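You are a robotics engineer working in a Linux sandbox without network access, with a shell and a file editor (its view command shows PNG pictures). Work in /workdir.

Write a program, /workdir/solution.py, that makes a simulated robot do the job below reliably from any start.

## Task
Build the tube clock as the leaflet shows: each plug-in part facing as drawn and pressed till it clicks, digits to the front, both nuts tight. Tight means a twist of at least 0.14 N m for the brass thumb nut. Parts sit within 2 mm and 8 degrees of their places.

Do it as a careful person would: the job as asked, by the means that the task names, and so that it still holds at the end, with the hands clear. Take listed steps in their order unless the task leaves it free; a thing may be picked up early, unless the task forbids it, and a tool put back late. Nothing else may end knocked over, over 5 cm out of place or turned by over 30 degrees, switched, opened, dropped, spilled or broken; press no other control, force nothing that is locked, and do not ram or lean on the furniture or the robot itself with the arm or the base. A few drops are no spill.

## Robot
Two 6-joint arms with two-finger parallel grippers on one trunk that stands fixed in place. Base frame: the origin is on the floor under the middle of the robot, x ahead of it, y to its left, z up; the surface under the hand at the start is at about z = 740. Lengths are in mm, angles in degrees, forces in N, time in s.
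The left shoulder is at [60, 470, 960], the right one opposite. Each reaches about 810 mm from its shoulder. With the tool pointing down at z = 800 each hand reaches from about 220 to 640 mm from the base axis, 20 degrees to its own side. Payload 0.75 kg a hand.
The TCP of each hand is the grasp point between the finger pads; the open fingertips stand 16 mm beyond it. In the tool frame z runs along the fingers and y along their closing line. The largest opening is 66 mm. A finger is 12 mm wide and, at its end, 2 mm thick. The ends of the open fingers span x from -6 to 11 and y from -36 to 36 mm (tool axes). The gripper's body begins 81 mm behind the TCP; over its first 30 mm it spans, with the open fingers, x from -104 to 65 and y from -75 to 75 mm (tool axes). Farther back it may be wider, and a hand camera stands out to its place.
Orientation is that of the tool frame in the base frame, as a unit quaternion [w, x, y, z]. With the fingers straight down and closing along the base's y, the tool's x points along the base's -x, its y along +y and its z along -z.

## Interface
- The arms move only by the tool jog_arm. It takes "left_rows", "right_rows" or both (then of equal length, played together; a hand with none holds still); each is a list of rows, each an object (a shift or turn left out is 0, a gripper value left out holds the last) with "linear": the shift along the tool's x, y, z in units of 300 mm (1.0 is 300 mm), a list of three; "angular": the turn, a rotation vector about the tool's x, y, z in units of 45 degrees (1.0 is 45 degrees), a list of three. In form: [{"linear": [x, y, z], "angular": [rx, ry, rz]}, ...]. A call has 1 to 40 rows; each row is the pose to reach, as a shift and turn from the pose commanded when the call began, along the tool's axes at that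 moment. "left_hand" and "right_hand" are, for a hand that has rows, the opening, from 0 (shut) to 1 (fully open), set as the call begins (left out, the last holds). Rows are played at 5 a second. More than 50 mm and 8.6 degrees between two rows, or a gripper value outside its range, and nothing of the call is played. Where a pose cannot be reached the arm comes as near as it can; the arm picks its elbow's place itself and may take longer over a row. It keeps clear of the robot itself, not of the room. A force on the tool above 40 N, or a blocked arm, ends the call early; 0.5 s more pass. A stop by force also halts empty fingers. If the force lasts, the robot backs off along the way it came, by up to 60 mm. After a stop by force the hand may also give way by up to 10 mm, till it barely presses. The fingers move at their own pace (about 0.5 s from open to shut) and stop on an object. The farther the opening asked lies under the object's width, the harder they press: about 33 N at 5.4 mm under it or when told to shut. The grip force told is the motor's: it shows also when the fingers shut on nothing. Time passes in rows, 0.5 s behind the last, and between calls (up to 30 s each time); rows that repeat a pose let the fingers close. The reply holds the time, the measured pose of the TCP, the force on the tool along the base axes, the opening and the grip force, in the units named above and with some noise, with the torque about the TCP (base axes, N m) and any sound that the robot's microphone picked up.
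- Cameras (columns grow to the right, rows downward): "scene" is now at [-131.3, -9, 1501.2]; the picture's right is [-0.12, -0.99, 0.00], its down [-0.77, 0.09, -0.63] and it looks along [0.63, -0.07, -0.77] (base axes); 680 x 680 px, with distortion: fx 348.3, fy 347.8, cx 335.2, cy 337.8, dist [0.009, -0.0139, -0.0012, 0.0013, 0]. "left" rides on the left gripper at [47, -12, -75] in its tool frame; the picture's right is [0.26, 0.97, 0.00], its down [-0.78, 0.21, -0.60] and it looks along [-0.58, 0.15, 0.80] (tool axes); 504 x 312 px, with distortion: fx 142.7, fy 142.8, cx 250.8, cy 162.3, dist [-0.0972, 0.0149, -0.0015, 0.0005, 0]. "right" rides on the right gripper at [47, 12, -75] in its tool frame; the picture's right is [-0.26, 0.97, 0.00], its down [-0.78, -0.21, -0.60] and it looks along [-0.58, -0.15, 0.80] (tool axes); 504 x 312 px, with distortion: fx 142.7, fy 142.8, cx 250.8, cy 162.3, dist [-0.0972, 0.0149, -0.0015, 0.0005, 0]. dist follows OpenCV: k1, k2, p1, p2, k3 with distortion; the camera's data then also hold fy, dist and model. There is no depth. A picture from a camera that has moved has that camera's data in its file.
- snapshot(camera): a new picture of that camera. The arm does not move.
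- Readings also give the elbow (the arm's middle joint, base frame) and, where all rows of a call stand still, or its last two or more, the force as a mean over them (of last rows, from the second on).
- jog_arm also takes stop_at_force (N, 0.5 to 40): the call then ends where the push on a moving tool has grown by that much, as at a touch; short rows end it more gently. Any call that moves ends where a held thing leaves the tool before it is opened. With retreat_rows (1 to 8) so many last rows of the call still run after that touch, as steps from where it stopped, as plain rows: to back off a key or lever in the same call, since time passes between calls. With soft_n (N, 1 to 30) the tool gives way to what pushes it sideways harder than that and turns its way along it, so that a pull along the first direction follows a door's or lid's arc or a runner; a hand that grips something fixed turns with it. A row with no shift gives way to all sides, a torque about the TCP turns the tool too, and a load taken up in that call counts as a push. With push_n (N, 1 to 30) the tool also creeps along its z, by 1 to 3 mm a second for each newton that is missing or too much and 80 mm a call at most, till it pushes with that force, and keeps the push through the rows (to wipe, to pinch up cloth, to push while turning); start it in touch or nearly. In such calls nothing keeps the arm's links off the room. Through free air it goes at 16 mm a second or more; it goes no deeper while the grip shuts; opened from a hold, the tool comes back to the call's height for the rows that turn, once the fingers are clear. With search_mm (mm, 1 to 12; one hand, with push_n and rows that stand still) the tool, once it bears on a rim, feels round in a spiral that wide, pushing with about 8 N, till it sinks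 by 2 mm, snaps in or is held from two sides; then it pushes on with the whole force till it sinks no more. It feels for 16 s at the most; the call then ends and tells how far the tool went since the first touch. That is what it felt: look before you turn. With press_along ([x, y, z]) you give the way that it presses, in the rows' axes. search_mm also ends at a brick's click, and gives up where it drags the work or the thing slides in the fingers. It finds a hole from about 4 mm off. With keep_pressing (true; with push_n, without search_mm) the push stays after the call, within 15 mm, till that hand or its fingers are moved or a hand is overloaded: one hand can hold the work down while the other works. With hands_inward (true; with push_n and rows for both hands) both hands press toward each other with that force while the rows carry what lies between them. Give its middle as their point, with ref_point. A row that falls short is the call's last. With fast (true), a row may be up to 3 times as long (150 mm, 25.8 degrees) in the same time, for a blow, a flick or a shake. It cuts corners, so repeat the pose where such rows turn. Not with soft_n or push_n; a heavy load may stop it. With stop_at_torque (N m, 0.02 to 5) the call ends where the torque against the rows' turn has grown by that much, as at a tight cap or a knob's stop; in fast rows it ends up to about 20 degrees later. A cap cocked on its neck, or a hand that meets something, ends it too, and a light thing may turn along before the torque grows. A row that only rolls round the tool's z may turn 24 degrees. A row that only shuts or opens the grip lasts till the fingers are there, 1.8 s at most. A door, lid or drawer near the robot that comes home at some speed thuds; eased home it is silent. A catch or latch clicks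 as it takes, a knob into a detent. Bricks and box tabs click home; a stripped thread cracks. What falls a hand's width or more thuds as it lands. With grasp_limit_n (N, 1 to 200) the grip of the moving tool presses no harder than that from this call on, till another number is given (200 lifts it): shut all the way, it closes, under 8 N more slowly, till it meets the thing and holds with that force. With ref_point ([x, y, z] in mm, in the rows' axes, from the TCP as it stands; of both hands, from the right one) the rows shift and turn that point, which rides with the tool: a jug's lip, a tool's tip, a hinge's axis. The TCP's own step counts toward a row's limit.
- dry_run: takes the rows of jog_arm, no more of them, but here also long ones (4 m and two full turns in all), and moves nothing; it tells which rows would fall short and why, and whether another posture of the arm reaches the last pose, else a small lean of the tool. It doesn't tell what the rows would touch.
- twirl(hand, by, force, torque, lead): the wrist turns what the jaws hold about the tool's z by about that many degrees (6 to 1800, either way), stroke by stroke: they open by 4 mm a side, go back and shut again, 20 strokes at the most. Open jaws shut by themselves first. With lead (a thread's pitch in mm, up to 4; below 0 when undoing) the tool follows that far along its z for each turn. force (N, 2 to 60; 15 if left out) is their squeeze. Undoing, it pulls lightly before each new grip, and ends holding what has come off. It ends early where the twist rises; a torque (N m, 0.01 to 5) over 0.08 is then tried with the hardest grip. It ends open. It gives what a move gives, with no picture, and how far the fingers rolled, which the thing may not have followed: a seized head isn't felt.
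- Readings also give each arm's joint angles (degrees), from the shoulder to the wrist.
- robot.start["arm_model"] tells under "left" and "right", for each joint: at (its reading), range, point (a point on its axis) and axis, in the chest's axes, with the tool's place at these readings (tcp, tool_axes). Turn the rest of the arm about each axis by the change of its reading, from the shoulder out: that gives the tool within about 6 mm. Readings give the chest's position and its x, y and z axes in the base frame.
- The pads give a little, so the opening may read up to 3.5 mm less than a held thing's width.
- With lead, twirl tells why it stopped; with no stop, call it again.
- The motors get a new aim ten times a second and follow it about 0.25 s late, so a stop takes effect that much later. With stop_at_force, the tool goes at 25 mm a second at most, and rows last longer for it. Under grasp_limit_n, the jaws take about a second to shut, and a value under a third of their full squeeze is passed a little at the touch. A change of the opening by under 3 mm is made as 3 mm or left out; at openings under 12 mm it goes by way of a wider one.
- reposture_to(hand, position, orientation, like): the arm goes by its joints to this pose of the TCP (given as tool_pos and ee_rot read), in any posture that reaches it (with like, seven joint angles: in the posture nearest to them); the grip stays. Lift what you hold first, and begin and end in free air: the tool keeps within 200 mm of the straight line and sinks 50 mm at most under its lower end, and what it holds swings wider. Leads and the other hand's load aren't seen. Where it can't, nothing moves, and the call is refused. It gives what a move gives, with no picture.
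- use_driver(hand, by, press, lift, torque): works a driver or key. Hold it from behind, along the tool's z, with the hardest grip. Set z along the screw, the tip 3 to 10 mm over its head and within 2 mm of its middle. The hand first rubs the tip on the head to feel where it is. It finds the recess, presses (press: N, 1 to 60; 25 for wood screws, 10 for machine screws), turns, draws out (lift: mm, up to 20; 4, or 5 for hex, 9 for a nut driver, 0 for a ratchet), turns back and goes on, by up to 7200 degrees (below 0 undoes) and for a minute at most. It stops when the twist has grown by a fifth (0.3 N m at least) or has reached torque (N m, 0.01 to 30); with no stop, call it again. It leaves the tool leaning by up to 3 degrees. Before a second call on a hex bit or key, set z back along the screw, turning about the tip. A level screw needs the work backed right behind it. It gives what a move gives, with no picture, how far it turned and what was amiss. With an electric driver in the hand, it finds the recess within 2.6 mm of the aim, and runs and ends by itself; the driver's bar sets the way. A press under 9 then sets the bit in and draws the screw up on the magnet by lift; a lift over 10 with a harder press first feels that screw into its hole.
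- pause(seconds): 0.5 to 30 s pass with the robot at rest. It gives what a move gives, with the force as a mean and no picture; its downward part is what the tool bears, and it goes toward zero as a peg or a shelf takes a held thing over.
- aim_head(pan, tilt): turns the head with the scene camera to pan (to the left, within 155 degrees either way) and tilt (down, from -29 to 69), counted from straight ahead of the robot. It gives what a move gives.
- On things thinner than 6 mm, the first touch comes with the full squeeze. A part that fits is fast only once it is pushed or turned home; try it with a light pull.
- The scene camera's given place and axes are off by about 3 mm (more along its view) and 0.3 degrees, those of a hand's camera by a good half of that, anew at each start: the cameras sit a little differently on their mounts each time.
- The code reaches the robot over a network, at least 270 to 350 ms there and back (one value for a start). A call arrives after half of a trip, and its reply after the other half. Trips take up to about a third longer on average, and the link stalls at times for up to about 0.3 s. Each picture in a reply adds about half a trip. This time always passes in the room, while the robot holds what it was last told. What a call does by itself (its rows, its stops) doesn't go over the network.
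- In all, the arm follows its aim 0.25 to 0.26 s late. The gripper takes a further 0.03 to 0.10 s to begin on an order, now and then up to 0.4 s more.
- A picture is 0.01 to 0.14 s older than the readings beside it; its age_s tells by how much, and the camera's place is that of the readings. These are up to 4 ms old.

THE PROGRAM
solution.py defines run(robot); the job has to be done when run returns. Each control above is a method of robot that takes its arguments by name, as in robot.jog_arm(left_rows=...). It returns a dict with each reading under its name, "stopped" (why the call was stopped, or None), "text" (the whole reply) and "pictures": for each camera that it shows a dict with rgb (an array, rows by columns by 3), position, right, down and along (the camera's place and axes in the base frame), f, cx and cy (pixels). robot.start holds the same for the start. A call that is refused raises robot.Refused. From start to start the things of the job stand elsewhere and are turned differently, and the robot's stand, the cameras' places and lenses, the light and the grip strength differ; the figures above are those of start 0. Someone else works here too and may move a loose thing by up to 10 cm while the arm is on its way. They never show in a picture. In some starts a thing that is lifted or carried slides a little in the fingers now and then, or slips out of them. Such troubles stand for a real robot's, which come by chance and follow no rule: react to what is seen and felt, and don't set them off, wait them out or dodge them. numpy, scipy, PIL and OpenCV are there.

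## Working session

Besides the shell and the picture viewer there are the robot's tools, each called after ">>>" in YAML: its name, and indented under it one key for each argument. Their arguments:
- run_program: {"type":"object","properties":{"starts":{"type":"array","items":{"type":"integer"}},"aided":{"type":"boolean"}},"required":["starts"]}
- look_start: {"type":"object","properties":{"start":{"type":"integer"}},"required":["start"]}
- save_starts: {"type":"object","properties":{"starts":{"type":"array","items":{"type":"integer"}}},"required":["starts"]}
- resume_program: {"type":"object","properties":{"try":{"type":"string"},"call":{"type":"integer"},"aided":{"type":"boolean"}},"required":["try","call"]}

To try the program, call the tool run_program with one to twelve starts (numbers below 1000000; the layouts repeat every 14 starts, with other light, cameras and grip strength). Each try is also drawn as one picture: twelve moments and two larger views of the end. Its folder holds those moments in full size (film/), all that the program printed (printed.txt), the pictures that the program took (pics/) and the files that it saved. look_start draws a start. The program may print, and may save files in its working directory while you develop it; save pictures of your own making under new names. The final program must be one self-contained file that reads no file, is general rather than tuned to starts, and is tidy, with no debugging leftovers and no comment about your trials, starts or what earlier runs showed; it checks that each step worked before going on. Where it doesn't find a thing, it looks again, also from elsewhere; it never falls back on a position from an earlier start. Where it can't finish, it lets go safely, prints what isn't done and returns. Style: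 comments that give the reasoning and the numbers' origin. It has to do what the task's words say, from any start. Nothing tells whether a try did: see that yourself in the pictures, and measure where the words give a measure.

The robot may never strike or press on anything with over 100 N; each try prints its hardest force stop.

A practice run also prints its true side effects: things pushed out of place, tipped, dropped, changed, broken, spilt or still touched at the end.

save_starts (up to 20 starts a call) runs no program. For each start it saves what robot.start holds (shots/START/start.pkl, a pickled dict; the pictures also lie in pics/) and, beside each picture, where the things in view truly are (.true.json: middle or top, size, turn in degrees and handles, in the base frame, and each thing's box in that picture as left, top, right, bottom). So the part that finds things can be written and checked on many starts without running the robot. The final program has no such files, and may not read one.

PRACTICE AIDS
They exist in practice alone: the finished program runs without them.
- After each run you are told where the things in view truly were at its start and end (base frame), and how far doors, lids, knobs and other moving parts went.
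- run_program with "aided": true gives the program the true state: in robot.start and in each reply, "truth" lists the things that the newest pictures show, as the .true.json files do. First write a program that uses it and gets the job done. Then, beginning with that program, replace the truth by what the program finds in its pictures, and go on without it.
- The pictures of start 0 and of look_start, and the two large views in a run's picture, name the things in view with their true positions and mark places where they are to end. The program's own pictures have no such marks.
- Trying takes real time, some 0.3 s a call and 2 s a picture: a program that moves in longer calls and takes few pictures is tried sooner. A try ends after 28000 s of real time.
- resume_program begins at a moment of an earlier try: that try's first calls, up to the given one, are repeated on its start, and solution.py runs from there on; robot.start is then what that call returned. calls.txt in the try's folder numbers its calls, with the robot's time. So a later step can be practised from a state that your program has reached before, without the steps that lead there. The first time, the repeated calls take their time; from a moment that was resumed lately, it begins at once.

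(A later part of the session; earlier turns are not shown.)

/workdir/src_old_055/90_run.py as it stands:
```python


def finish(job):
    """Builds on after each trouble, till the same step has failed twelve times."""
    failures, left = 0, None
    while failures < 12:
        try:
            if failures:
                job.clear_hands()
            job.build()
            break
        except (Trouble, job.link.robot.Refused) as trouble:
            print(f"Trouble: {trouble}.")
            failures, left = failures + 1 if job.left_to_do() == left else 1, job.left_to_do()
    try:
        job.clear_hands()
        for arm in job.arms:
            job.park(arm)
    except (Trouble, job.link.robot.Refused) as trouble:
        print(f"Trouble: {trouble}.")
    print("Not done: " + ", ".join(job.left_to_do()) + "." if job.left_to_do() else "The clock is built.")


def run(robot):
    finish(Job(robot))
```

```bash
cd /workdir; cat src/85_steps.py src/90_run.py; cat dev/g.py
```

```text
# ----------------------------------------------------------------------------
# The job.
# ----------------------------------------------------------------------------

# Where the base is built on: across the robot, digits toward it, near enough for both arms to reach all of it.
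WORK_PLACE = level(300, -20, TABLE, -90)
# How nearly a part is aimed: about the play between it and its socket, hole or stud.
PLAY = {"sleeve": 0.6, "plate": 0.45, "nut": 0.6, "tube": 0.8}
# The torques at which tightening strokes stop.  The reading is some 0.03 N m unsure, so it takes two stops well
# over the 0.14 N m asked for; a weak grip slips on the knurl at about 0.2.
TORQUES = (0.2, 0.2, 0.2, 0.2, 0.18, 0.18, 0.17, 0.17)


class Job(Handling):
    def prepare(self):
        """Calibrates the arms and brings the base to where both can work on it."""
        first = self.nearest(self.bench.base)
        if first not in self.ready():
            self.learn_arms((first, VIEWS))
        if self.astray(0) or self.in_the_way(self.bench.base):
            self.place_base()
            self.survey()
        self.learn_arms(*((arm, VIEWS[3:6] if arm in self.ready() else VIEWS) for arm in (first, self.other(first))))

    def astray(self, more):
        """Whether the base is too far from the work place or too near the deck; more widens the limits."""
        off = gap(self.bench.base, WORK_PLACE)
        return norm(off[:2]) > 90 + more or abs(off[5]) > 12 + more or off[0] < -10 - more

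    def in_the_way(self, place):
        """The things that would leave a finger no room beside a base at that place."""
        return [thing for thing in self.bench.loose
                if room_around(carry(thing.frame, thing.cloud()), [(place, (110, 35, 50))]) < 18]

    def place_base(self):
        bench, hemmed_in = self.bench, self.in_the_way(self.bench.base)

        def cost(place):
            off = gap(place, WORK_PLACE)
            return 0.2 * abs(off[0]) + 0.15 * abs(off[1]) + 0.2 * abs(off[5]) + sum(
                100 if thing in hemmed_in or thing.racked or thing.kind.large else 12 for thing in self.in_the_way(place))

        place = min((nudged(WORK_PLACE, (x, y, 0, 0, 0, yaw)) for x in range(0, 61, 15) for y in range(-40, 61, 20)
                     for yaw in (0, -10, 10)), key=cost)
        for thing in self.in_the_way(place):
            if thing not in hemmed_in:
                self.check_lie(thing)
                self.shift(thing, place)
        taken = self.take(Thing(KINDS["base"], upright(bench.base, TABLE)), [(0, place)])
        if taken is None:
            raise Trouble("the base is out of reach")
        self.see_held(taken[0], taken[0].look())
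        self.set_down(*taken)

    def check_lie(self, thing):
        if thing.kind.part in self.bench.lost and not (thing.kind.large or thing.racked or thing.perched):
            self.stand_up(thing)

    def fetch(self, name):
        """Takes up a part of this kind.  Gives the arm and the part's pose on the base."""
        bench = self.bench
        if not bench.of_kind(name):
            self.hunt(name)
        # The near row of tubes goes first, as it hides the far one.
        thing = min(bench.of_kind(name), key=lambda thing: (not thing.perched, thing.racked, bench.misses(thing), thing.frame[0, 3]))
        self.check_lie(thing)
        for shifts in range(4):
            if name == "tube" and not thing.perched:
                self.face_tube(thing)
            base = upright(bench.base, TABLE)
            taken = self.take(thing, [(self.seat_cost(name, seat), base @ seat @ level(0, 0, 0, yaw))
                                      for seat in bench.wanted(name) for yaw in (ALL_ROUND if thing.kind.round else [0])])
            if taken is not None:
                return taken[0], inv(base) @ taken[1]
            # If a handier place does not help, it may take the other arm to reach the seat.
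            self.shift(thing, base, hand_over=shifts == 1)
        raise Trouble(f"no grip for the {name}")

    def seat_cost(self, name, seat):
        """A tube's seat beside another tube suits few grips, so it is filled as soon as one does."""
        beside = any(thing.kind.name == "tube" and apart(thing.frame, seat) < 30 for thing in self.bench.mounted)
        return 4.0 if name == "tube" and not beside else 0.0

    def book(self, thing, seat, height):
        thing.frame = pose((*seat[:2, 3], height))
        self.bench.mounted.append(thing)

    def push_home(self, arm, forces):
        """Presses harder and harder till the click."""
        for force in forces:
            if not self.link.latched:
                arm.press(-Z * force, TIP)

    def set_module(self, arm, seat):
        """Sets a module into its socket, where it stands 2 mm lower than on the rim."""
        socket = Mouth(self.bench, "base", seat, RIM, 0.4)
        rim = Mouth(self.bench, "base", shifted(seat, (-3 * np.sign(seat[0, 3] - 10), 3, 0)), RIM, 1.0)
        self.hover(arm, rim)
        # Pictures leave the module's height in doubt along their line of sight, so it is felt on the rim first.
        higher = np.clip(self.land(arm, rim, 4), -2.5, 3.5)
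        self.raise_held(arm, higher)
        for _ in self.pecks(arm, socket):
            self.land(arm, socket, 3)
            # The socket rubs; more than 5 N would tip a module that stands on the rim.
            arm.press(-4 * Z, TIP)
            # Fingertips that end low on the module meet the rim before it is down.
            if socket.depth(arm) > np.clip(carry(inv(arm.hold), PAD)[:, 2].min() - 0.8, 0.8, 1.5):
                return
            if socket.depth(arm) < -1.2 and higher > 1.5:
                # This is the rim, and at the first touch the module had slid off it into the socket.
                self.raise_held(arm, -2)
                higher -= 2

    @staticmethod
    def raise_held(arm, by):
        """Takes the held part to be that much higher, on the same line of sight."""
        frame = arm.tool @ arm.hold
        sight = frame[:3, 3] - (arm.tool @ arm.mount)[:3, 3]
        arm.hold = inv(arm.tool) @ shifted(frame, sight * by / sight[2])

    def set_tube(self, arm, seat):
        """Takes a tube through its hole in the plate and into the ring under that."""
        self.insert(arm, Mouth(self.bench, "base", seat, PLATE_TOP, PLAY["tube"]), PLATE_TOP - RIM)
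        ring = Mouth(self.bench, "base", seat, RING_TOP, 0.5)
        for count in self.pecks(arm, ring):
            if count:
                self.land(arm, ring, 4)
            arm.press(-8 * Z, TIP)
            if ring.depth(arm) > 2.3:
                return

    def plug_in(self, arm, seat):
        """Sets a module or a tube into its socket and presses it till it clicks."""
        bench, thing, self.link.latched = self.bench, arm.held, False
        tube = thing.kind.name == "tube"
        (self.set_tube if tube else self.set_module)(arm, seat)
        self.push_home(arm, (16, 21) if tube else (10,))
        thing.frame = bench.base @ shifted(seat, Z)
        bench.loose.append(thing)
        self.let_go(arm)
        if not self.link.latched:
            # The fingers cannot follow a module into its socket, so the last push comes from above.
            self.press_on(carry(seat, Z * thing.kind.size[-1]), (8, 15, 21, 28))
        if not self.link.latched:
            raise Trouble(f"the {thing.kind.name} does not click home")
        bench.loose.remove(thing)
        self.book(thing, seat, SEATED)

    def press_on(self, point, forces):
        """Presses on a point of the clock with the shut fingers upright; leaning ones would press with a corner."""
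        bench = self.bench
        arm = self.nearest(bench.base @ pose(point))
        grip = max((Grip(point[:2], pointing(heading), point[2], point[2] + 3).tool for heading in (0, 180)),
                   key=lambda grip: grip[:3, 0] @ (inv(bench.base) @ arm.tool)[:3, 0])
        arm.grip(0)
        self.go(arm, shifted(bench.base @ grip, 25 * Z))
        self.see_base(arm, arm.look())
        arm.move(shifted(bench.base @ grip, 8 * Z), pace=10)
        arm.settle(shifted(bench.base @ grip, 6 * Z), 0.8, 3)
        arm.move(shifted(bench.base @ grip, -2 * Z), pace=3, free=False)
        self.push_home(arm, forces)
        arm.ease()
        arm.move(arm.tool @ pose(-40 * Z), pace=8, free=False)

    def slip_on(self, arm, seat):
        """Lets a sleeve, the plate or a nut down over the studs.  A nut stops where its thread begins."""
        thing = arm.held
        rest = NUT_LOOSE if thing.kind.name == "nut" else seat[2, 3]
        self.insert(arm, Mouth(self.bench, "base", seat, STUD, PLAY[thing.kind.name]), STUD - rest)
        self.book(thing, seat, rest)
        self.let_go(arm, 16)

    def bed_plate(self, arm, plate):
        """The plate may hang askew on a stud; a light push beside that stud lets it drop."""
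        for _ in range(3):
            holes = carry(self.see_mounted(arm, plate)[1], plate.kind.feet)
            high = holes[holes[:, 2].argmax()]
            if high[2] < PLATE_SEAT + 2.5:
                return
            self.link.latched = False
            self.press_on(np.array([0.85 * high[0], 12, PLATE_TOP]), (3,))
        raise Trouble("the plate does not lie flat on the sleeves")

    def mount(self, name):
        arm, seat = self.fetch(name)
        thing = arm.held
        if name in PLUGS or name == "tube":
            self.plug_in(arm, seat)
        else:
            self.slip_on(arm, seat)
        if name == "plate":
            self.bed_plate(arm, thing)
        print(f"{name}: in place")

    def mounted(self, name):
        return [thing for thing in self.bench.mounted if thing.kind.name == name]

    def grip_mounted(self, thing, grip):
        """Grips a part of the clock; grip is the tool's pose from that part's foot.  Gives the arm."""
        bench, width = self.bench, 2 * thing.kind.size[0]
        arm = self.nearest(bench.base @ thing.frame)
        if apart(arm.tool, bench.base @ thing.frame @ grip) > 20 or arm.tool[2, 3] > (bench.base @ thing.frame @ grip)[2, 3] + 10:
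            arm.grip(width + 13)
            above = 12 + thing.kind.size[-1] - carry(grip, TIP)[2]
            self.go(arm, bench.base @ thing.frame @ grip @ pose(-above * Z))
        else:
            arm.move(shifted(bench.base @ thing.frame @ grip, 4 * Z))
        self.see_base(arm, arm.look())
        self.descend(arm, bench.base @ thing.frame @ grip)
        arm.settle(bench.base @ thing.frame @ grip, 0.8, 2)
        arm.grip(0)
        if not -4.5 < arm.opening - width < 1.5:
            if arm.opening < 10 and thing.kind.name == "nut" and not thing.snug:
                bench.mounted.remove(thing)
                bench.lost["nut"] = arm.tool[:3, 3]
            self.let_go(arm, width + 13 - arm.opening)
            raise Trouble(f"the {thing.kind.name} is not between the fingers")
        arm.held, arm.emptied, arm.hold = thing, False, inv(grip)
        return arm

    def grip_nut(self, nut, spin, aside=0.0):
        """Grips a nut from straight above at a spin of the wrist, so many mm off the wrist's axis."""
        at = self.bench.base @ nut.frame
        arm = self.nearest(at)
        return self.grip_mounted(nut, pose(19 * Z, pointing(arm.outward(at[:3, 3]) - spin - yaw_of(at)))
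                                 @ pose((arm.bend[0, 3] - aside, arm.bend[1, 3], 0)))

    def loosen_grip(self, arm):
        arm.ease()
        arm.grip(34)
        arm.held = None

    def run_down(self, nut):
        """Turns a nut down by strokes of the wrist till it meets the plate.  A stroke fills one call's 40 rows."""
        for _ in range(12):
            arm = self.grip_nut(nut, -150)
            stroke = [arm.joints + angle * WRIST for angle in np.arange(1, 40) * 7.7]
            nut.snug = "torque" in str(arm.follow(stroke, hold=0, free=False, stop_at_torque=0.06)["stopped"])
            self.loosen_grip(arm)
            # The thread's pitch is 0.75 mm.
            nut.frame[2, 3] = max(nut.frame[2, 3] - 0.75 * (arm.joints[5] - stroke[0][5]) / 360, NUT_SEAT)
            if nut.snug:
                return arm.move(arm.tool @ pose(-40 * Z), pace=8)
        raise Trouble("the nut does not come down")

    def tighten(self, nut):
        """Tightens a nut while the other hand holds the clock by the other one; the base alone turns at 0.16 N m."""
        far_nut = next(other for other in self.mounted("nut") if other is not nut)
        place, far = (self.bench.base @ thing.frame for thing in (nut, far_nut))
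        heading = heading_of((place - far)[:3, 3])
        # The helping hand leans away from the working one.
        helper = self.grip_mounted(far_nut, Grip((0, 0), pointing(heading - yaw_of(far), 35), 2.5, 13).tool)
        # The hand's short side, the camera's, faces the other hand as far as the wrist's range allows.
        spin = np.clip(wrap(self.nearest(place).outward(place[:3, 3]) - heading) - 40, -165, 85)
        reached = []
        for torque in TORQUES:
            arm = self.grip_nut(nut, spin, 1.5)
            stroke = [arm.order + angle * WRIST for angle in np.arange(1, 40) * 1.5]
            if "torque" in str(arm.play(stroke, stop_at_torque=torque)["stopped"]):
                reached.append(torque)
            self.loosen_grip(arm)
            if len(reached) == 2:
                break
        self.let_go(arm, 0)
        self.let_go(helper, 14)
        nut.snug = nut.done = len(reached) == 2
        if not nut.done:
            raise Trouble("the nut does not get tight")
        nut.frame[2, 3] = NUT_SEAT
        print(f"nut: tight at {min(reached)} N m")

    def align_tube(self, tube):
        """A tube that has turned a little in the fingers still clicks home; it is twisted to the front and pressed again.

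        It is held from front and back, where its neighbours leave room.
        """
        for _ in range(4):
            error = self.see_facing(tube)
            if abs(error) < 4.5 and self.link.latched:
                tube.done = True
                return print(f"tube: {abs(error):.0f} degrees from the front")
            at = self.bench.base @ tube.frame
            arm = self.grip_mounted(tube, max((pose(61 * Z, pointing(heading + error / 2)) for heading in (0, 180)),
                                              key=lambda grip: self.nearest(at).leeway(at @ grip)))
            arm.play([arm.order + WRIST * error * min(step / 5, 1) for step in range(1, 8)])
            self.push_home(arm, (10, 16, 21))
            self.let_go(arm)
        raise Trouble("a tube does not come to face the front")

    def build(self):
        """Does what is left of the leaflet's steps, in their order."""
        self.survey()
        if len(self.ready()) < 2:
            self.prepare()
        elif self.astray(15) and not self.mounted("plate"):
            # Someone has moved the base; once the plate is on, there is no taking it by its rings.
            self.place_base()
            self.survey()
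        for name, _ in STEPS:
            while True:
                # A nut is run down at once, as it lies loose on its stud.
                for nut in self.mounted("nut"):
                    if not nut.snug:
                        self.run_down(nut)
                if not self.bench.wanted(name):
                    break
                self.mount(name)
            for thing in self.mounted(name):
                if name in ("nut", "tube") and not thing.done and thing.tries < 3:
                    thing.tries += 1
                    (self.tighten if name == "nut" else self.align_tube)(thing)
        for arm in self.arms:
            self.park(arm)

    def left_to_do(self):
        left = [f"{len(self.bench.wanted(name))} x {name}" for name, _ in STEPS if self.bench.wanted(name)]
        return left + [step for name, step in (("nut", "tightening a nut"), ("tube", "turning a tube to the front"))
                       for thing in self.mounted(name) if not thing.done]


def finish(job):
    """Builds on after each trouble, till the same step has failed twenty times."""
    failures, left = 0, None
    while failures < 20:
        try:
            if failures:
                job.clear_hands()
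            job.build()
            break
        except (Trouble, job.link.robot.Refused) as trouble:
            print(f"Trouble: {trouble}.")
            failures, left = failures + 1 if job.left_to_do() == left else 1, job.left_to_do()
    try:
        job.clear_hands()
        for arm in job.arms:
            job.park(arm)
    except (Trouble, job.link.robot.Refused) as trouble:
        print(f"Trouble: {trouble}.")
    print("Not done: " + ", ".join(job.left_to_do()) + "." if job.left_to_do() else "The clock is built.")


def run(robot):
    finish(Job(robot))

# ---- dev harness
import time, pickle, os, sys, types, atexit, traceback, glob, copyreg
np.set_printoptions(suppress=True,precision=1,linewidth=200)
_out=open('out.txt','w'); _T0=time.process_time()
def _f(x):
    if isinstance(x,(float,np.floating)): return round(float(x),2)
    if isinstance(x,np.ndarray): return '['+' '.join(f'{v:.1f}' for v in x.ravel())+']'
    return x
def say(*a): print(*map(_f,a),file=_out,flush=True)
GRIPF={}; SHOTS=[]; MOVES=[]; TRUTH={}; NCALL=[0]; JOB=[None]
NAMES={'base':'clock base','plate':'gold cover plate','rack':'tube rack','chip':'controller chip','red module':'red power module','blue module':'blue timer module','buzzer':'round buzzer','sleeve':'black sleeve','nut':'brass thumb nut','tube':'digit tube'}
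_call=Link.call
def _logged(self,name,**kw):
    r=_call(self,name,**kw); NCALL[0]+=1
    if r.get('truth'): TRUTH['last']=r['truth']['things'] if isinstance(r['truth'],dict) else r['truth']
    GRIPF.update({s:r[s+'_grip_force'] for s in ('left','right') if s+'_grip_force' in r})
    if r.get('heard'): say('   HEARD',r['heard'],NCALL[0])
    extra=[l for l in r['text'].split('\n') if l.split(':')[0] not in r and 'joints allow' not in l and l.strip()]
    if name!='snapshot' and (extra or r['stopped'] or 'push_n' in kw): say('   call',NCALL[0],str(r['stopped'])[:64],str(extra)[:200] if extra else '',*[r[k] for k in r if 'since the first' in k])
    if name=='snapshot' and kw['camera']=='scene': SHOTS.append(dict(tag='scene',side='scene',picture={k:v for k,v in r['pictures']['scene'].items() if k!='rgb'},call=NCALL[0],truth=TRUTH.get('last')))
    return r
Link.call=_logged
_look=Arm.look
def _look2(self):
    s=_look(self)
    SHOTS.append(dict(tag=sys._getframe(1).f_code.co_name,side=self.side,camera=s.camera,joints=self.joints.copy(),opening=self.opening,mount=self.mount.copy(),blur=self.lens.blur,call=NCALL[0],truth=TRUTH.get('last'),held=self.held and (self.held.kind.name,self.hold.copy()),base=JOB[0].bench.base))
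    return s
Arm.look=_look2
_learn=Arm.learn
def _learn2(self,short,way,travel):
    MOVES.append((self.side,NCALL[0],self.joints.copy(),short.copy(),way.copy(),travel,self.sag.copy(),self.slack.copy(),self.opening,self.held and self.held.kind.name)); _learn(self,short,way,travel)
Arm.learn=_learn2
LAST={}
_fit=fit
def fit(*a,**k):
    m=_fit(*a,**k); LAST['m']=m; ALLM.append(m); del ALLM[:-6]; return m
ALLM=[]; SPOTS=[]
_spot=spot
def spot(*a,**k):
    r=_spot(*a,**k); SPOTS.append(r[0]); return r
def vs(name,F):
    if name not in KINDS or (name in LIES and 0):
        c=[t for t in TRUTH.get('last') or [] if t['name']==NAMES[name.split(' ',1)[1]]]
        if not c: return ''
        t=min(c,key=lambda t:norm(F[:2,3]-t['centre'][:2])); return f"err {_f(F[:2,3]-t['centre'][:2])} tilt {t.get('tilt')} z {t['foot_top_z']}"
    c=[t for t in TRUTH.get('last') or [] if t['name']==NAMES[name]]
    if not c: return ''
    h=KINDS[name].size[-1] if name!='base' else 49; mid=carry(F,(0,0,h/2)); t=min(c,key=lambda t:norm(mid-t['centre']))
    d=mid-t['centre']; d[2]=mid[2]-sum(t['foot_top_z'])/2
    return f"err {_f(d)}"+('' if KINDS[name].round else f" {wrap(yaw_of(F)-t['yaw'],180 if name=='rack' else 360):.1f}")+(f" tilt {t['tilt']}" if t.get('tilt') else '')
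def hook(cls,name,after=None,before=None):
    f=getattr(cls,name)
    def g(*a,**k):
        c=before(*a,**k) if before else None
        r=f(*a,**k)
        if after: after(r,c,*a,**k)
        return r
    setattr(cls,name,g)
def n_(): return f"#{len(SHOTS)-1}"
hook(Looking,'see_base',lambda r,c,j,arm,shot: (VERB or LAST['m'].score<.6 or norm(gap(j.bench.base,c)[:3])>2.5) and say('   base',n_(),LAST['m'].score,LAST['m'].shown,'moved',gap(j.bench.base,c)[[0,1,2,5]],vs('base',j.bench.base)),lambda j,arm,shot:j.bench.base)
def _ms(): return ' '.join('%.2f'%m.score for m in ALLM[-4:])
hook(Looking,'see_loose',lambda r,c,j,arm,t,s: say('   loose',n_(),t.kind.name,MER[-1] if MER else _ms(),'moved',gap(t.frame,c)[[0,1,5]],vs(t.kind.name,t.frame)),lambda j,arm,t,s:(ALLM.clear(),MER.clear(),t.frame)[2])
hook(Looking,'see_held',lambda r,c,j,arm,shot: say('   held',n_(),r,*(['moved',gap(arm.hold,c)] if arm.hold is not c else []),vs(arm.held.kind.name,arm.tool@arm.hold)),lambda j,arm,shot:arm.hold)
hook(Looking,'survey',lambda r,c,j: say('survey',n_(),'base',vs('base',j.bench.base),'|'.join(t.kind.name[:4]+' '+_vv(t) for t in j.bench.loose if not t.racked),'rack',j.bench.rack is not None and vs('rack',j.bench.rack)))
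def _vv(t):
    s=vs(t.kind.name,t.frame); return s.replace('err ','') if s else str(_f(t.frame[:2,3]))
hook(Looking,'hunt',lambda r,c,j,name: say('hunt found',n_(),[_vv(t) for t in j.bench.of_kind(name)]),lambda j,name:say('== hunt',name,NCALL[0]))
hook(Handling,'take',lambda r,c,j,t,*a,**k: r and say('  took',t.kind.name,'open',r[0].opening,'grip',GRIPF[r[0].side],'call',NCALL[0]))
hook(Looking,'face_tube',lambda r,c,j,t: say('  face',n_(),len(SHOTS)-c,'views',LAST['m'].score,vs('tube',t.frame)),lambda j,t:len(SHOTS))
hook(Arm,'press',lambda r,c,arm,F,*a,**k: say('   press',-F[2],'F',arm.force,'moved',gap(arm.tool,c)[:3],arm.held and 'z %.1f'%((inv(JOB[0].bench.base)@arm.tool@arm.hold)[2,3])),lambda arm,*a,**k:arm.tool)
hook(Looking,'see_rack',lambda r,c,j,arm,shot: (VERB or LAST['m'].score<.62) and say('   rack',n_(),LAST['m'].score,LAST['m'].shown,vs('rack',j.bench.rack),'z',j.bench.rack[2,3]-740))
hook(Looking,'learn_arm',lambda r,c,j,arm,v: say('learn',arm.side,len(arm.views),'blur',arm.lens.blur,'mount',arm.mount[:3,3]-arm.told_mount[:3,3],'off',arm.offsets,'stand',arm.stand,vs('base',j.bench.base)))
hook(Looking,'see_mounted',lambda r,c,j,arm,t: say('  mounted',n_(),t.kind.name,r[0],gap(r[1],t.frame),'true',vs(t.kind.name,j.bench.base@t.frame)))
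hook(Handling,'land',lambda r,c,j,arm,m,d: say('  land',np.array(m.aside),NCALL[0]-c,'calls depth',r,'at',m.feet(arm,arm.tool)[:,:2]),lambda *a:NCALL[0])
hook(Handling,'lower',lambda r,c,j,arm,m,d: say('  lower',d,'depth',m.depth(arm),'F',arm.force))
hook(Handling,'feel_table',lambda r,c,j,arm,t,g: say('   table',arm.side,t.frame[2,3]-c[2,3],vs(t.kind.name,t.frame)),lambda j,arm,t,g:t.frame)
hook(Looking,'see_gripped',lambda r,c,j,arm: say('   gripped',n_(),LAST['m'].score,'moved',gap(arm.hold,c)[[0,1,2,5]],'tip',carry(inv(arm.hold),PAD)[:,2].min(),vs(arm.held.kind.name,arm.tool@arm.hold)),lambda j,arm:arm.hold)
def nuts_(): return [(t['foot_top_z'][0],t['yaw']) for t in TRUTH.get('last') or [] if 'nut' in t['name']]
hook(Job,'run_down',lambda r,c,j,*a: say('  down',NCALL[0]-c,'calls',nuts_()),lambda *a:NCALL[0])
hook(Looking,'see_facing',lambda r,c,j,t: say('  facing',n_(),len(SHOTS)-c,'views',r,'true',vs('tube',j.bench.base@t.frame)),lambda j,t:len(SHOTS))
hook(Looking,'examine',lambda r,c,j,t: say('  examined',n_(),t.kind.name,t.frame[:2,3],vs(t.kind.name,t.frame)))
_rc=recognise; MER=[]
def recognise(shot,kind,*a,**k):
    r=_rc(shot,kind,*a,**k); MER.append('%.2f'%r[0])
    if sys._getframe(1).f_code.co_name in ('examine','<listcomp>') and a[1]==6: EXM.setdefault(kind,[]).append(r[0])
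    return r
EXM={}
_ex=Looking.examine
def _ex2(self,t):
    EXM.clear()
    try: return _ex(self,t)
    finally: say('  lies',n_(),' | '.join(k.name[:3]+' '+' '.join('%.2f'%v for v in V) for k,V in EXM.items()))
Looking.examine=_ex2
hook(Job,'align_tube',None,lambda j,t:(say('== align call',NCALL[0]),save(j)))
hook(Job,'tighten',lambda r,c,j,*a: say('  nuts',nuts_()))
def _rec(job):
    say('== recover call',NCALL[0],'last shot',n_(),'last scores',_ms()); say(*[l.strip()[19:] for l in EXC[-1].split('\n') if 'File' in l and not l.endswith('in g')][-5:]); save(job)
hook(Handling,'clear_hands',None,_rec)
EXC=['']
def _ti(self,*a): Exception.__init__(self,*a); EXC.append(''.join(traceback.format_stack()[:-1]))
Trouble.__init__=_ti
hook(Job,'prepare',None,lambda j:save(j))
_plan=plan
def plan(arms,thing,*a,**k):
    r=_plan(arms,thing,*a,**k)
    say('  plan',thing.kind.name,thing.frame[:2,3],yaw_of(thing.frame),*(['none'] if r is None else [r[0].side,'lean %.0f roll %.0f'%tuple(-np.degrees(np.arcsin(r[1].tool[2,:2]))),'w',r[1].width,'to',r[2][:2,3],'leeway',r[0].leeway(thing.frame@r[1].tool),r[0].leeway(r[2]@r[1].tool)])); return r
_print=print
def print(*a,**k):
    _print(*a,**k)
    if 'file' not in k: _print('>>',*a,'call',NCALL[0],'cpu',round(time.process_time()-_T0),file=_out,flush=True)
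VERB=False
def dump(): pickle.dump(SHOTS,open('log.pkl','wb')); pickle.dump(MOVES,open('moves.pkl','wb'))
class _P(pickle.Pickler):
    def persistent_id(self,o):
        if isinstance(o,Kind): return ('kind',o.part,LIES[o.part].index(o) if o.fallen else 0)
        if isinstance(o,Lens): return ('lens',[k for k,v in self.lenses.items() if v is o][0],o.blur)
        if o is self.robot: return ('robot',)
def save(job):
    dump()
    with open(f'state{NCALL[0]}.pkl','wb') as f:
        p=_P(f); p.robot=job.link.robot; p.lenses={a.side:a.lens for a in job.arms}|{'scene':job.bench.lens}; p.dump(job)
    if not os.path.exists('lenses.pkl'): pickle.dump({k:dict(rgb=np.zeros((v.height,v.width),bool),f=v.focus[0],fy=v.focus[1],cx=v.middle[0],cy=v.middle[1],dist=v.dist) for k,v in p.lenses.items()},open('lenses.pkl','wb'))
def restore(robot,run,call):
    d=glob.glob(f'/workdir/runs/{run}*/state{call}.pkl')[0]; L=pickle.load(open(os.path.dirname(d)+'/lenses.pkl','rb'))
    class U(pickle.Unpickler):
        def persistent_load(self,i):
            if i[0]=='kind': return LIES[i[1]][i[2]] if len(i)>2 and i[2] else KINDS[i[1]]
            if i[0]=='robot': return robot
            if not isinstance(L[i[1]],Lens): L[i[1]]=Lens(L[i[1]])
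            L[i[1]].blur=i[2]; return L[i[1]]
    NCALL[0]=call; return U(open(d,'rb')).load()
hook(Job,'mount',None,lambda j,name:(say('==',name,'call',NCALL[0]),save(j)))
hook(Job,'tighten',None,lambda j,*a:(say('== tighten call',NCALL[0]),save(j)))
hook(Job,'place_base',None,lambda j,*a:(say('== place_base call',NCALL[0]),save(j)))
_m=types.ModuleType('sol'); sys.modules['sol']=_m
for _k,_v in list(globals().items()):
    if isinstance(_v,type) and _v.__module__==__name__: _v.__module__='sol'; setattr(_m,_k,_v)
def run(robot):
    job=JOB[0]=restore(robot,*RESUME) if RESUME else Job(robot)
    try: main(job)
    except Exception: say(*[l for l in traceback.format_exc().split('\n') if 'File' in l and not l.endswith('in g')][-5:],traceback.format_exc().split('\n')[-2]); _print('FAILED')
    finally: dump()
RESUME=None
def main(job): finish(job)
Thing.seen=False; Thing.doubted=False; Thing.fumbles=0; Bench.stale=False
```

```bash
cd /workdir/runs/057_start44; grep -n "== tube" out.txt | head; awk '/== tube/{c++} c>=5' out.txt | head -130 | cut -c1-210
```

```text
211:== tube call 812
227:== tube call 858
243:== tube call 897
259:== tube call 939
275:== tube call 981
331:== tube call 1209
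338:== tube call 1229
355:== tube call 1272
361:== tube call 1290
366:== tube call 1308
== tube call 981
  face #157 3 views 0.93 err [0.2 2.3 -0.1] 0.7
  plan tube [596.2 288.3] -40.28 left lean -0 roll -0 w 19.0 to [279.6 -60.7] leeway 14.34 12.78
   loose #158 tube 0.87 moved [0.7 -0.0 -0.0] err [0.9 2.2 -0.1] 0.7
   loose #159 tube 0.84 moved [-0.1 0.1 -0.0] err [0.7 2.3 -0.1] 0.7
   gripped #160 0.83 moved [0.5 0.3 0.0 0.0] tip 45.11 err [0.2 2.4 -0.1] 0.7
  took tube open 17.6 grip 32.5 call 1006
   held #161 1.0 err [1.1 2.4 -0.6] 0.1 tilt 1
   held #162 1.0 err [1.3 2.0 -0.9] 0.1
  land [0.0 0.0] 2 calls depth 1.72 at [-0.3 -0.3]
  lower 6.5 depth 9.31 F [-1.8 3.0 -0.5]
  lower 18.5 depth 16.07 F [-0.4 0.4 2.3]
   press 8.0 F [-0.9 2.4 11.0] moved [-0.1 0.1 -0.1] z 23.3
  land [0.0 0.0] 6 calls depth 0.52 at [-0.1 -0.7]
   press 8.0 F [0.1 1.8 8.6] moved [0.2 0.0 -0.1] z 23.4
  land [0.7 0.0] 4 calls depth 0.52 at [-0.4 -0.6]
   press 8.0 F [2.5 -5.2 12.8] moved [0.2 0.0 -0.1] z 23.4
  land [-0.7 0.0] 12 calls depth 0.62 at [0.5 0.0]
   press 8.0 F [3.7 -6.2 11.7] moved [0.0 0.1 0.0] z 23.4
  land [0.0 0.7] 5 calls depth 0.6 at [0.7 -0.5]
   press 8.0 F [1.8 -6.2 14.1] moved [-0.1 0.2 -0.1] z 23.3
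  land [0.0 -0.7] 4 calls depth 0.37 at [0.8 0.6]
   press 8.0 F [2.2 -4.2 15.5] moved [0.1 0.1 -0.0] z 23.6
  land [0.0 0.0] 3 calls depth 0.42 at [0.6 -0.4]
   press 8.0 F [2.2 -4.4 13.6] moved [0.1 0.0 0.0] z 23.6
  land [1.4 0.0] 12 calls depth 0.57 at [-0.4 -0.4]
   press 8.0 F [0.2 -2.7 10.5] moved [0.3 -0.3 -0.1] z 23.3
  land [-1.4 0.0] 11 calls depth 0.83 at [0.9 0.9]
   press 8.0 F [1.5 -5.4 13.6] moved [-0.0 -0.7 -0.0] z 23.2
  land [0.7 0.7] 8 calls depth 1.19 at [0.3 -0.1]
   press 8.0 F [0.8 -2.4 9.8] moved [0.3 -0.3 -0.2] z 22.6
  land [-0.7 -0.7] 4 calls depth 0.24 at [0.8 -0.1]
   press 8.0 F [2.8 -5.7 12.3] moved [0.1 0.1 -0.5] z 23.2
  land [0.7 -0.7] 9 calls depth 1.16 at [-0.2 0.3]
   press 8.0 F [3.0 -6.2 12.4] moved [0.3 -0.3 -0.2] z 22.7
  land [-0.7 0.7] 9 calls depth 1.12 at [0.6 -0.4]
   press 8.0 F [2.2 -5.8 12.6] moved [0.0 0.1 -0.0] z 22.9
  land [0.0 0.0] 7 calls depth 1.24 at [-1.3 0.6]
   press 8.0 F [0.4 -1.1 9.8] moved [-0.2 -0.0 -0.1] z 22.7
>> Trouble: the tube does not go into its place. call 1144 cpu 206
== recover call 1144 last shot #169 last scores 0.91 0.91 0.91 0.92
 line 2554, in build  line 2435, in mount  line 2383, in plug_in  line 2372, in set_tube  line 2109, in pecks
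  land [0.0 0.0] 5 calls depth 1.5 at [0.7 0.5]
  lower 6.5 depth 2.21 F [1.7 -0.3 6.9]
  land [0.0 0.0] 5 calls depth 1.61 at [-0.5 -0.2]
  lower 6.5 depth 2.26 F [1.0 -0.3 6.1]
  land [0.7 0.0] 4 calls depth 2.52 at [0.6 0.1]
  lower 6.5 depth 2.93 F [-0.4 0.3 3.1]
  land [-0.7 0.0] 4 calls depth 2.56 at [0.1 0.1]
  lower 6.5 depth 3.22 F [1.8 -0.1 6.0]
  land [0.0 0.7] 8 calls depth 2.25 at [-0.3 -0.1]
  lower 6.5 depth 3.1 F [1.9 -1.1 5.8]
  land [0.0 -0.7] 6 calls depth 2.87 at [-0.3 0.1]
  lower 6.5 depth 3.65 F [1.0 0.1 4.8]
  lower 11.0 depth 3.55 F [-2.5 1.2 5.4]
survey #180 base err [1.7 2.2 0.0] 0.5  rack 
== tube call 1209
   rack #183 0.59 0.93 err [-0.1 2.5 0.9] 0.3 z 0.9
   rack #184 0.59 0.91 err [0.1 2.1 0.6] 0.0 z 0.56
>> Trouble: no clear view of a tube. call 1225 cpu 217
== recover call 1225 last shot #186 last scores 0.25 0.44 0.44 0.44
 line 2575, in finish  line 2554, in build  line 2432, in mount  line 2316, in fetch  line 1889, in face_tube
survey #187 base err [1.8 2.2 0.0] 0.5  rack 
== tube call 1229
   rack #188 0.58 1.0 err [0.2 2.9 -0.3] 0.4 z -0.25
  face #190 3 views 0.91 err [0.3 1.7 0.4] -0.1
  plan tube [624.3 251.7] -81.12 left lean 10 roll 0 w 19.0 to [270.9 -76.9] leeway 12.49 16.34
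   loose #191 tube 0.93 moved [0.5 0.2 -0.0] err [0.7 1.9 0.4] -0.1
   loose #192 tube 0.92 moved [-0.0 -0.3 -0.0] err [0.7 1.5 0.4] -0.1
   gripped #193 0.87 moved [-0.1 0.4 -0.0 0.0] tip 45.14 err [0.7 2.4 0.4] -0.1 tilt 1
  took tube open 17.3 grip 33.5 call 1252
   held #194 1.0 err [1.5 1.9 -0.4] -0.1 tilt 1
   held #195 1.0 err [1.5 2.0 -0.1] -0.4 tilt 1
  land [0.0 0.0] 4 calls depth 2.52 at [-0.3 0.1]
  lower 6.5 depth 8.25 F [2.2 -4.9 -0.6]
  lower 18.5 depth 16.28 F [0.6 0.3 -0.2]
   press 8.0 F [2.4 -4.0 11.4] moved [-0.8 1.3 -4.8] z 18.5
   HEARD snap 1268
   press 16.0 F [1.8 -6.0 16.8] moved [0.3 0.3 -1.1] z 17.4
>> tube: in place call 1272 cpu 224
== tube call 1272
   rack #199 0.6 0.93 err [0.6 1.4 1.5] 0.4 z 1.46
>> Trouble: no clear view of a tube. call 1286 cpu 229
== recover call 1286 last shot #202 last scores 0.25 0.45 0.44 0.44
 line 2575, in finish  line 2554, in build  line 2432, in mount  line 2316, in fetch  line 1889, in face_tube
survey #203 base err [1.3 2.0 0.0] 0.4  rack 
== tube call 1290
>> Trouble: no clear view of a tube. call 1304 cpu 236
== recover call 1304 last shot #209 last scores 0.22 0.44 0.44 0.44
 line 2575, in finish  line 2554, in build  line 2432, in mount  line 2316, in fetch  line 1889, in face_tube
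survey #210 base err [1.3 2.0 0.0] 0.4  rack 
== tube call 1308
>> Trouble: no clear view of a tube. call 1323 cpu 245
== recover call 1323 last shot #216 last scores 0.19 0.41 0.40 0.41
 line 2575, in finish  line 2554, in build  line 2432, in mount  line 2316, in fetch  line 1889, in face_tube
survey #217 base err [1.3 2.0 0.0] 0.4  rack 
== tube call 1327
>> Trouble: no clear view of a tube. call 1343 cpu 252
== recover call 1343 last shot #223 last scores 0.27 0.40 0.41 0.40
 line 2575, in finish  line 2554, in build  line 2432, in mount  line 2316, in fetch  line 1889, in face_tube
survey #224 base err [1.2 2.0 0.0] 0.4  rack 
== tube call 1347
   rack #227 0.62 0.91 err [-0.3 1.6 1.1] 0.4 z 1.1
>> Trouble: no clear view of a tube. call 1361 cpu 259
== recover call 1361 last shot #230 last scores 0.21 0.38 0.35 0.38
 line 2575, in finish  line 2554, in build  line 2432, in mount  line 2316, in fetch  line 1889, in face_tube
survey #231 base err [1.3 1.9 0.0] 0.4  rack 
== tube call 1365
   rack #234 0.62 0.93 err [0.1 1.6 0.8] 0.4 z 0.8
>> Trouble: no clear view of a tube. call 1381 cpu 267
== recover call 1381 last shot #237 last scores 0.26 0.40 0.41 0.41
 line 2575, in finish  line 2554, in build  line 2432, in mount  line 2316, in fetch  line 1889, in face_tube
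survey #238 base err [1.3 2.0 0.0] 0.3  rack 
== tube call 1385
   rack #241 0.61 0.92 err [-0.0 1.5 1.1] 0.4 z 1.14
>> Trouble: no clear view of a tube. call 1400 cpu 273
== recover call 1400 last shot #244 last scores 0.25 0.37 0.37 0.37
 line 2575, in finish  line 2554, in build  line 2432, in mount  line 2316, in fetch  line 1889, in face_tube
survey #245 base err [1.3 2.0 0.0] 0.4  rack 
== tube call 1404
   rack #248 0.61 0.92 err [-0.4 1.6 1.0] 0.3 z 1.02
>> Trouble: no clear view of a tube. call 1420 cpu 282
== recover call 1420 last shot #251 last scores 0.28 0.41 0.40 0.41
 line 2575, in finish  line 2554, in build  line 2432, in mount  line 2316, in fetch  line 1889, in face_tube
survey #252 base err [1.3 2.0 0.0] 0.4  rack 
== tube call 1424
   rack #255 0.61 0.91 err [-0.4 1.6 0.8] 0.3 z 0.77
>> Trouble: no clear view of a tube. call 1439 cpu 290
== recover call 1439 last shot #258 last scores 0.26 0.39 0.40 0.39
 line 2575, in finish  line 2554, in build  line 2432, in mount  line 2316, in fetch  line 1889, in face_tube
```

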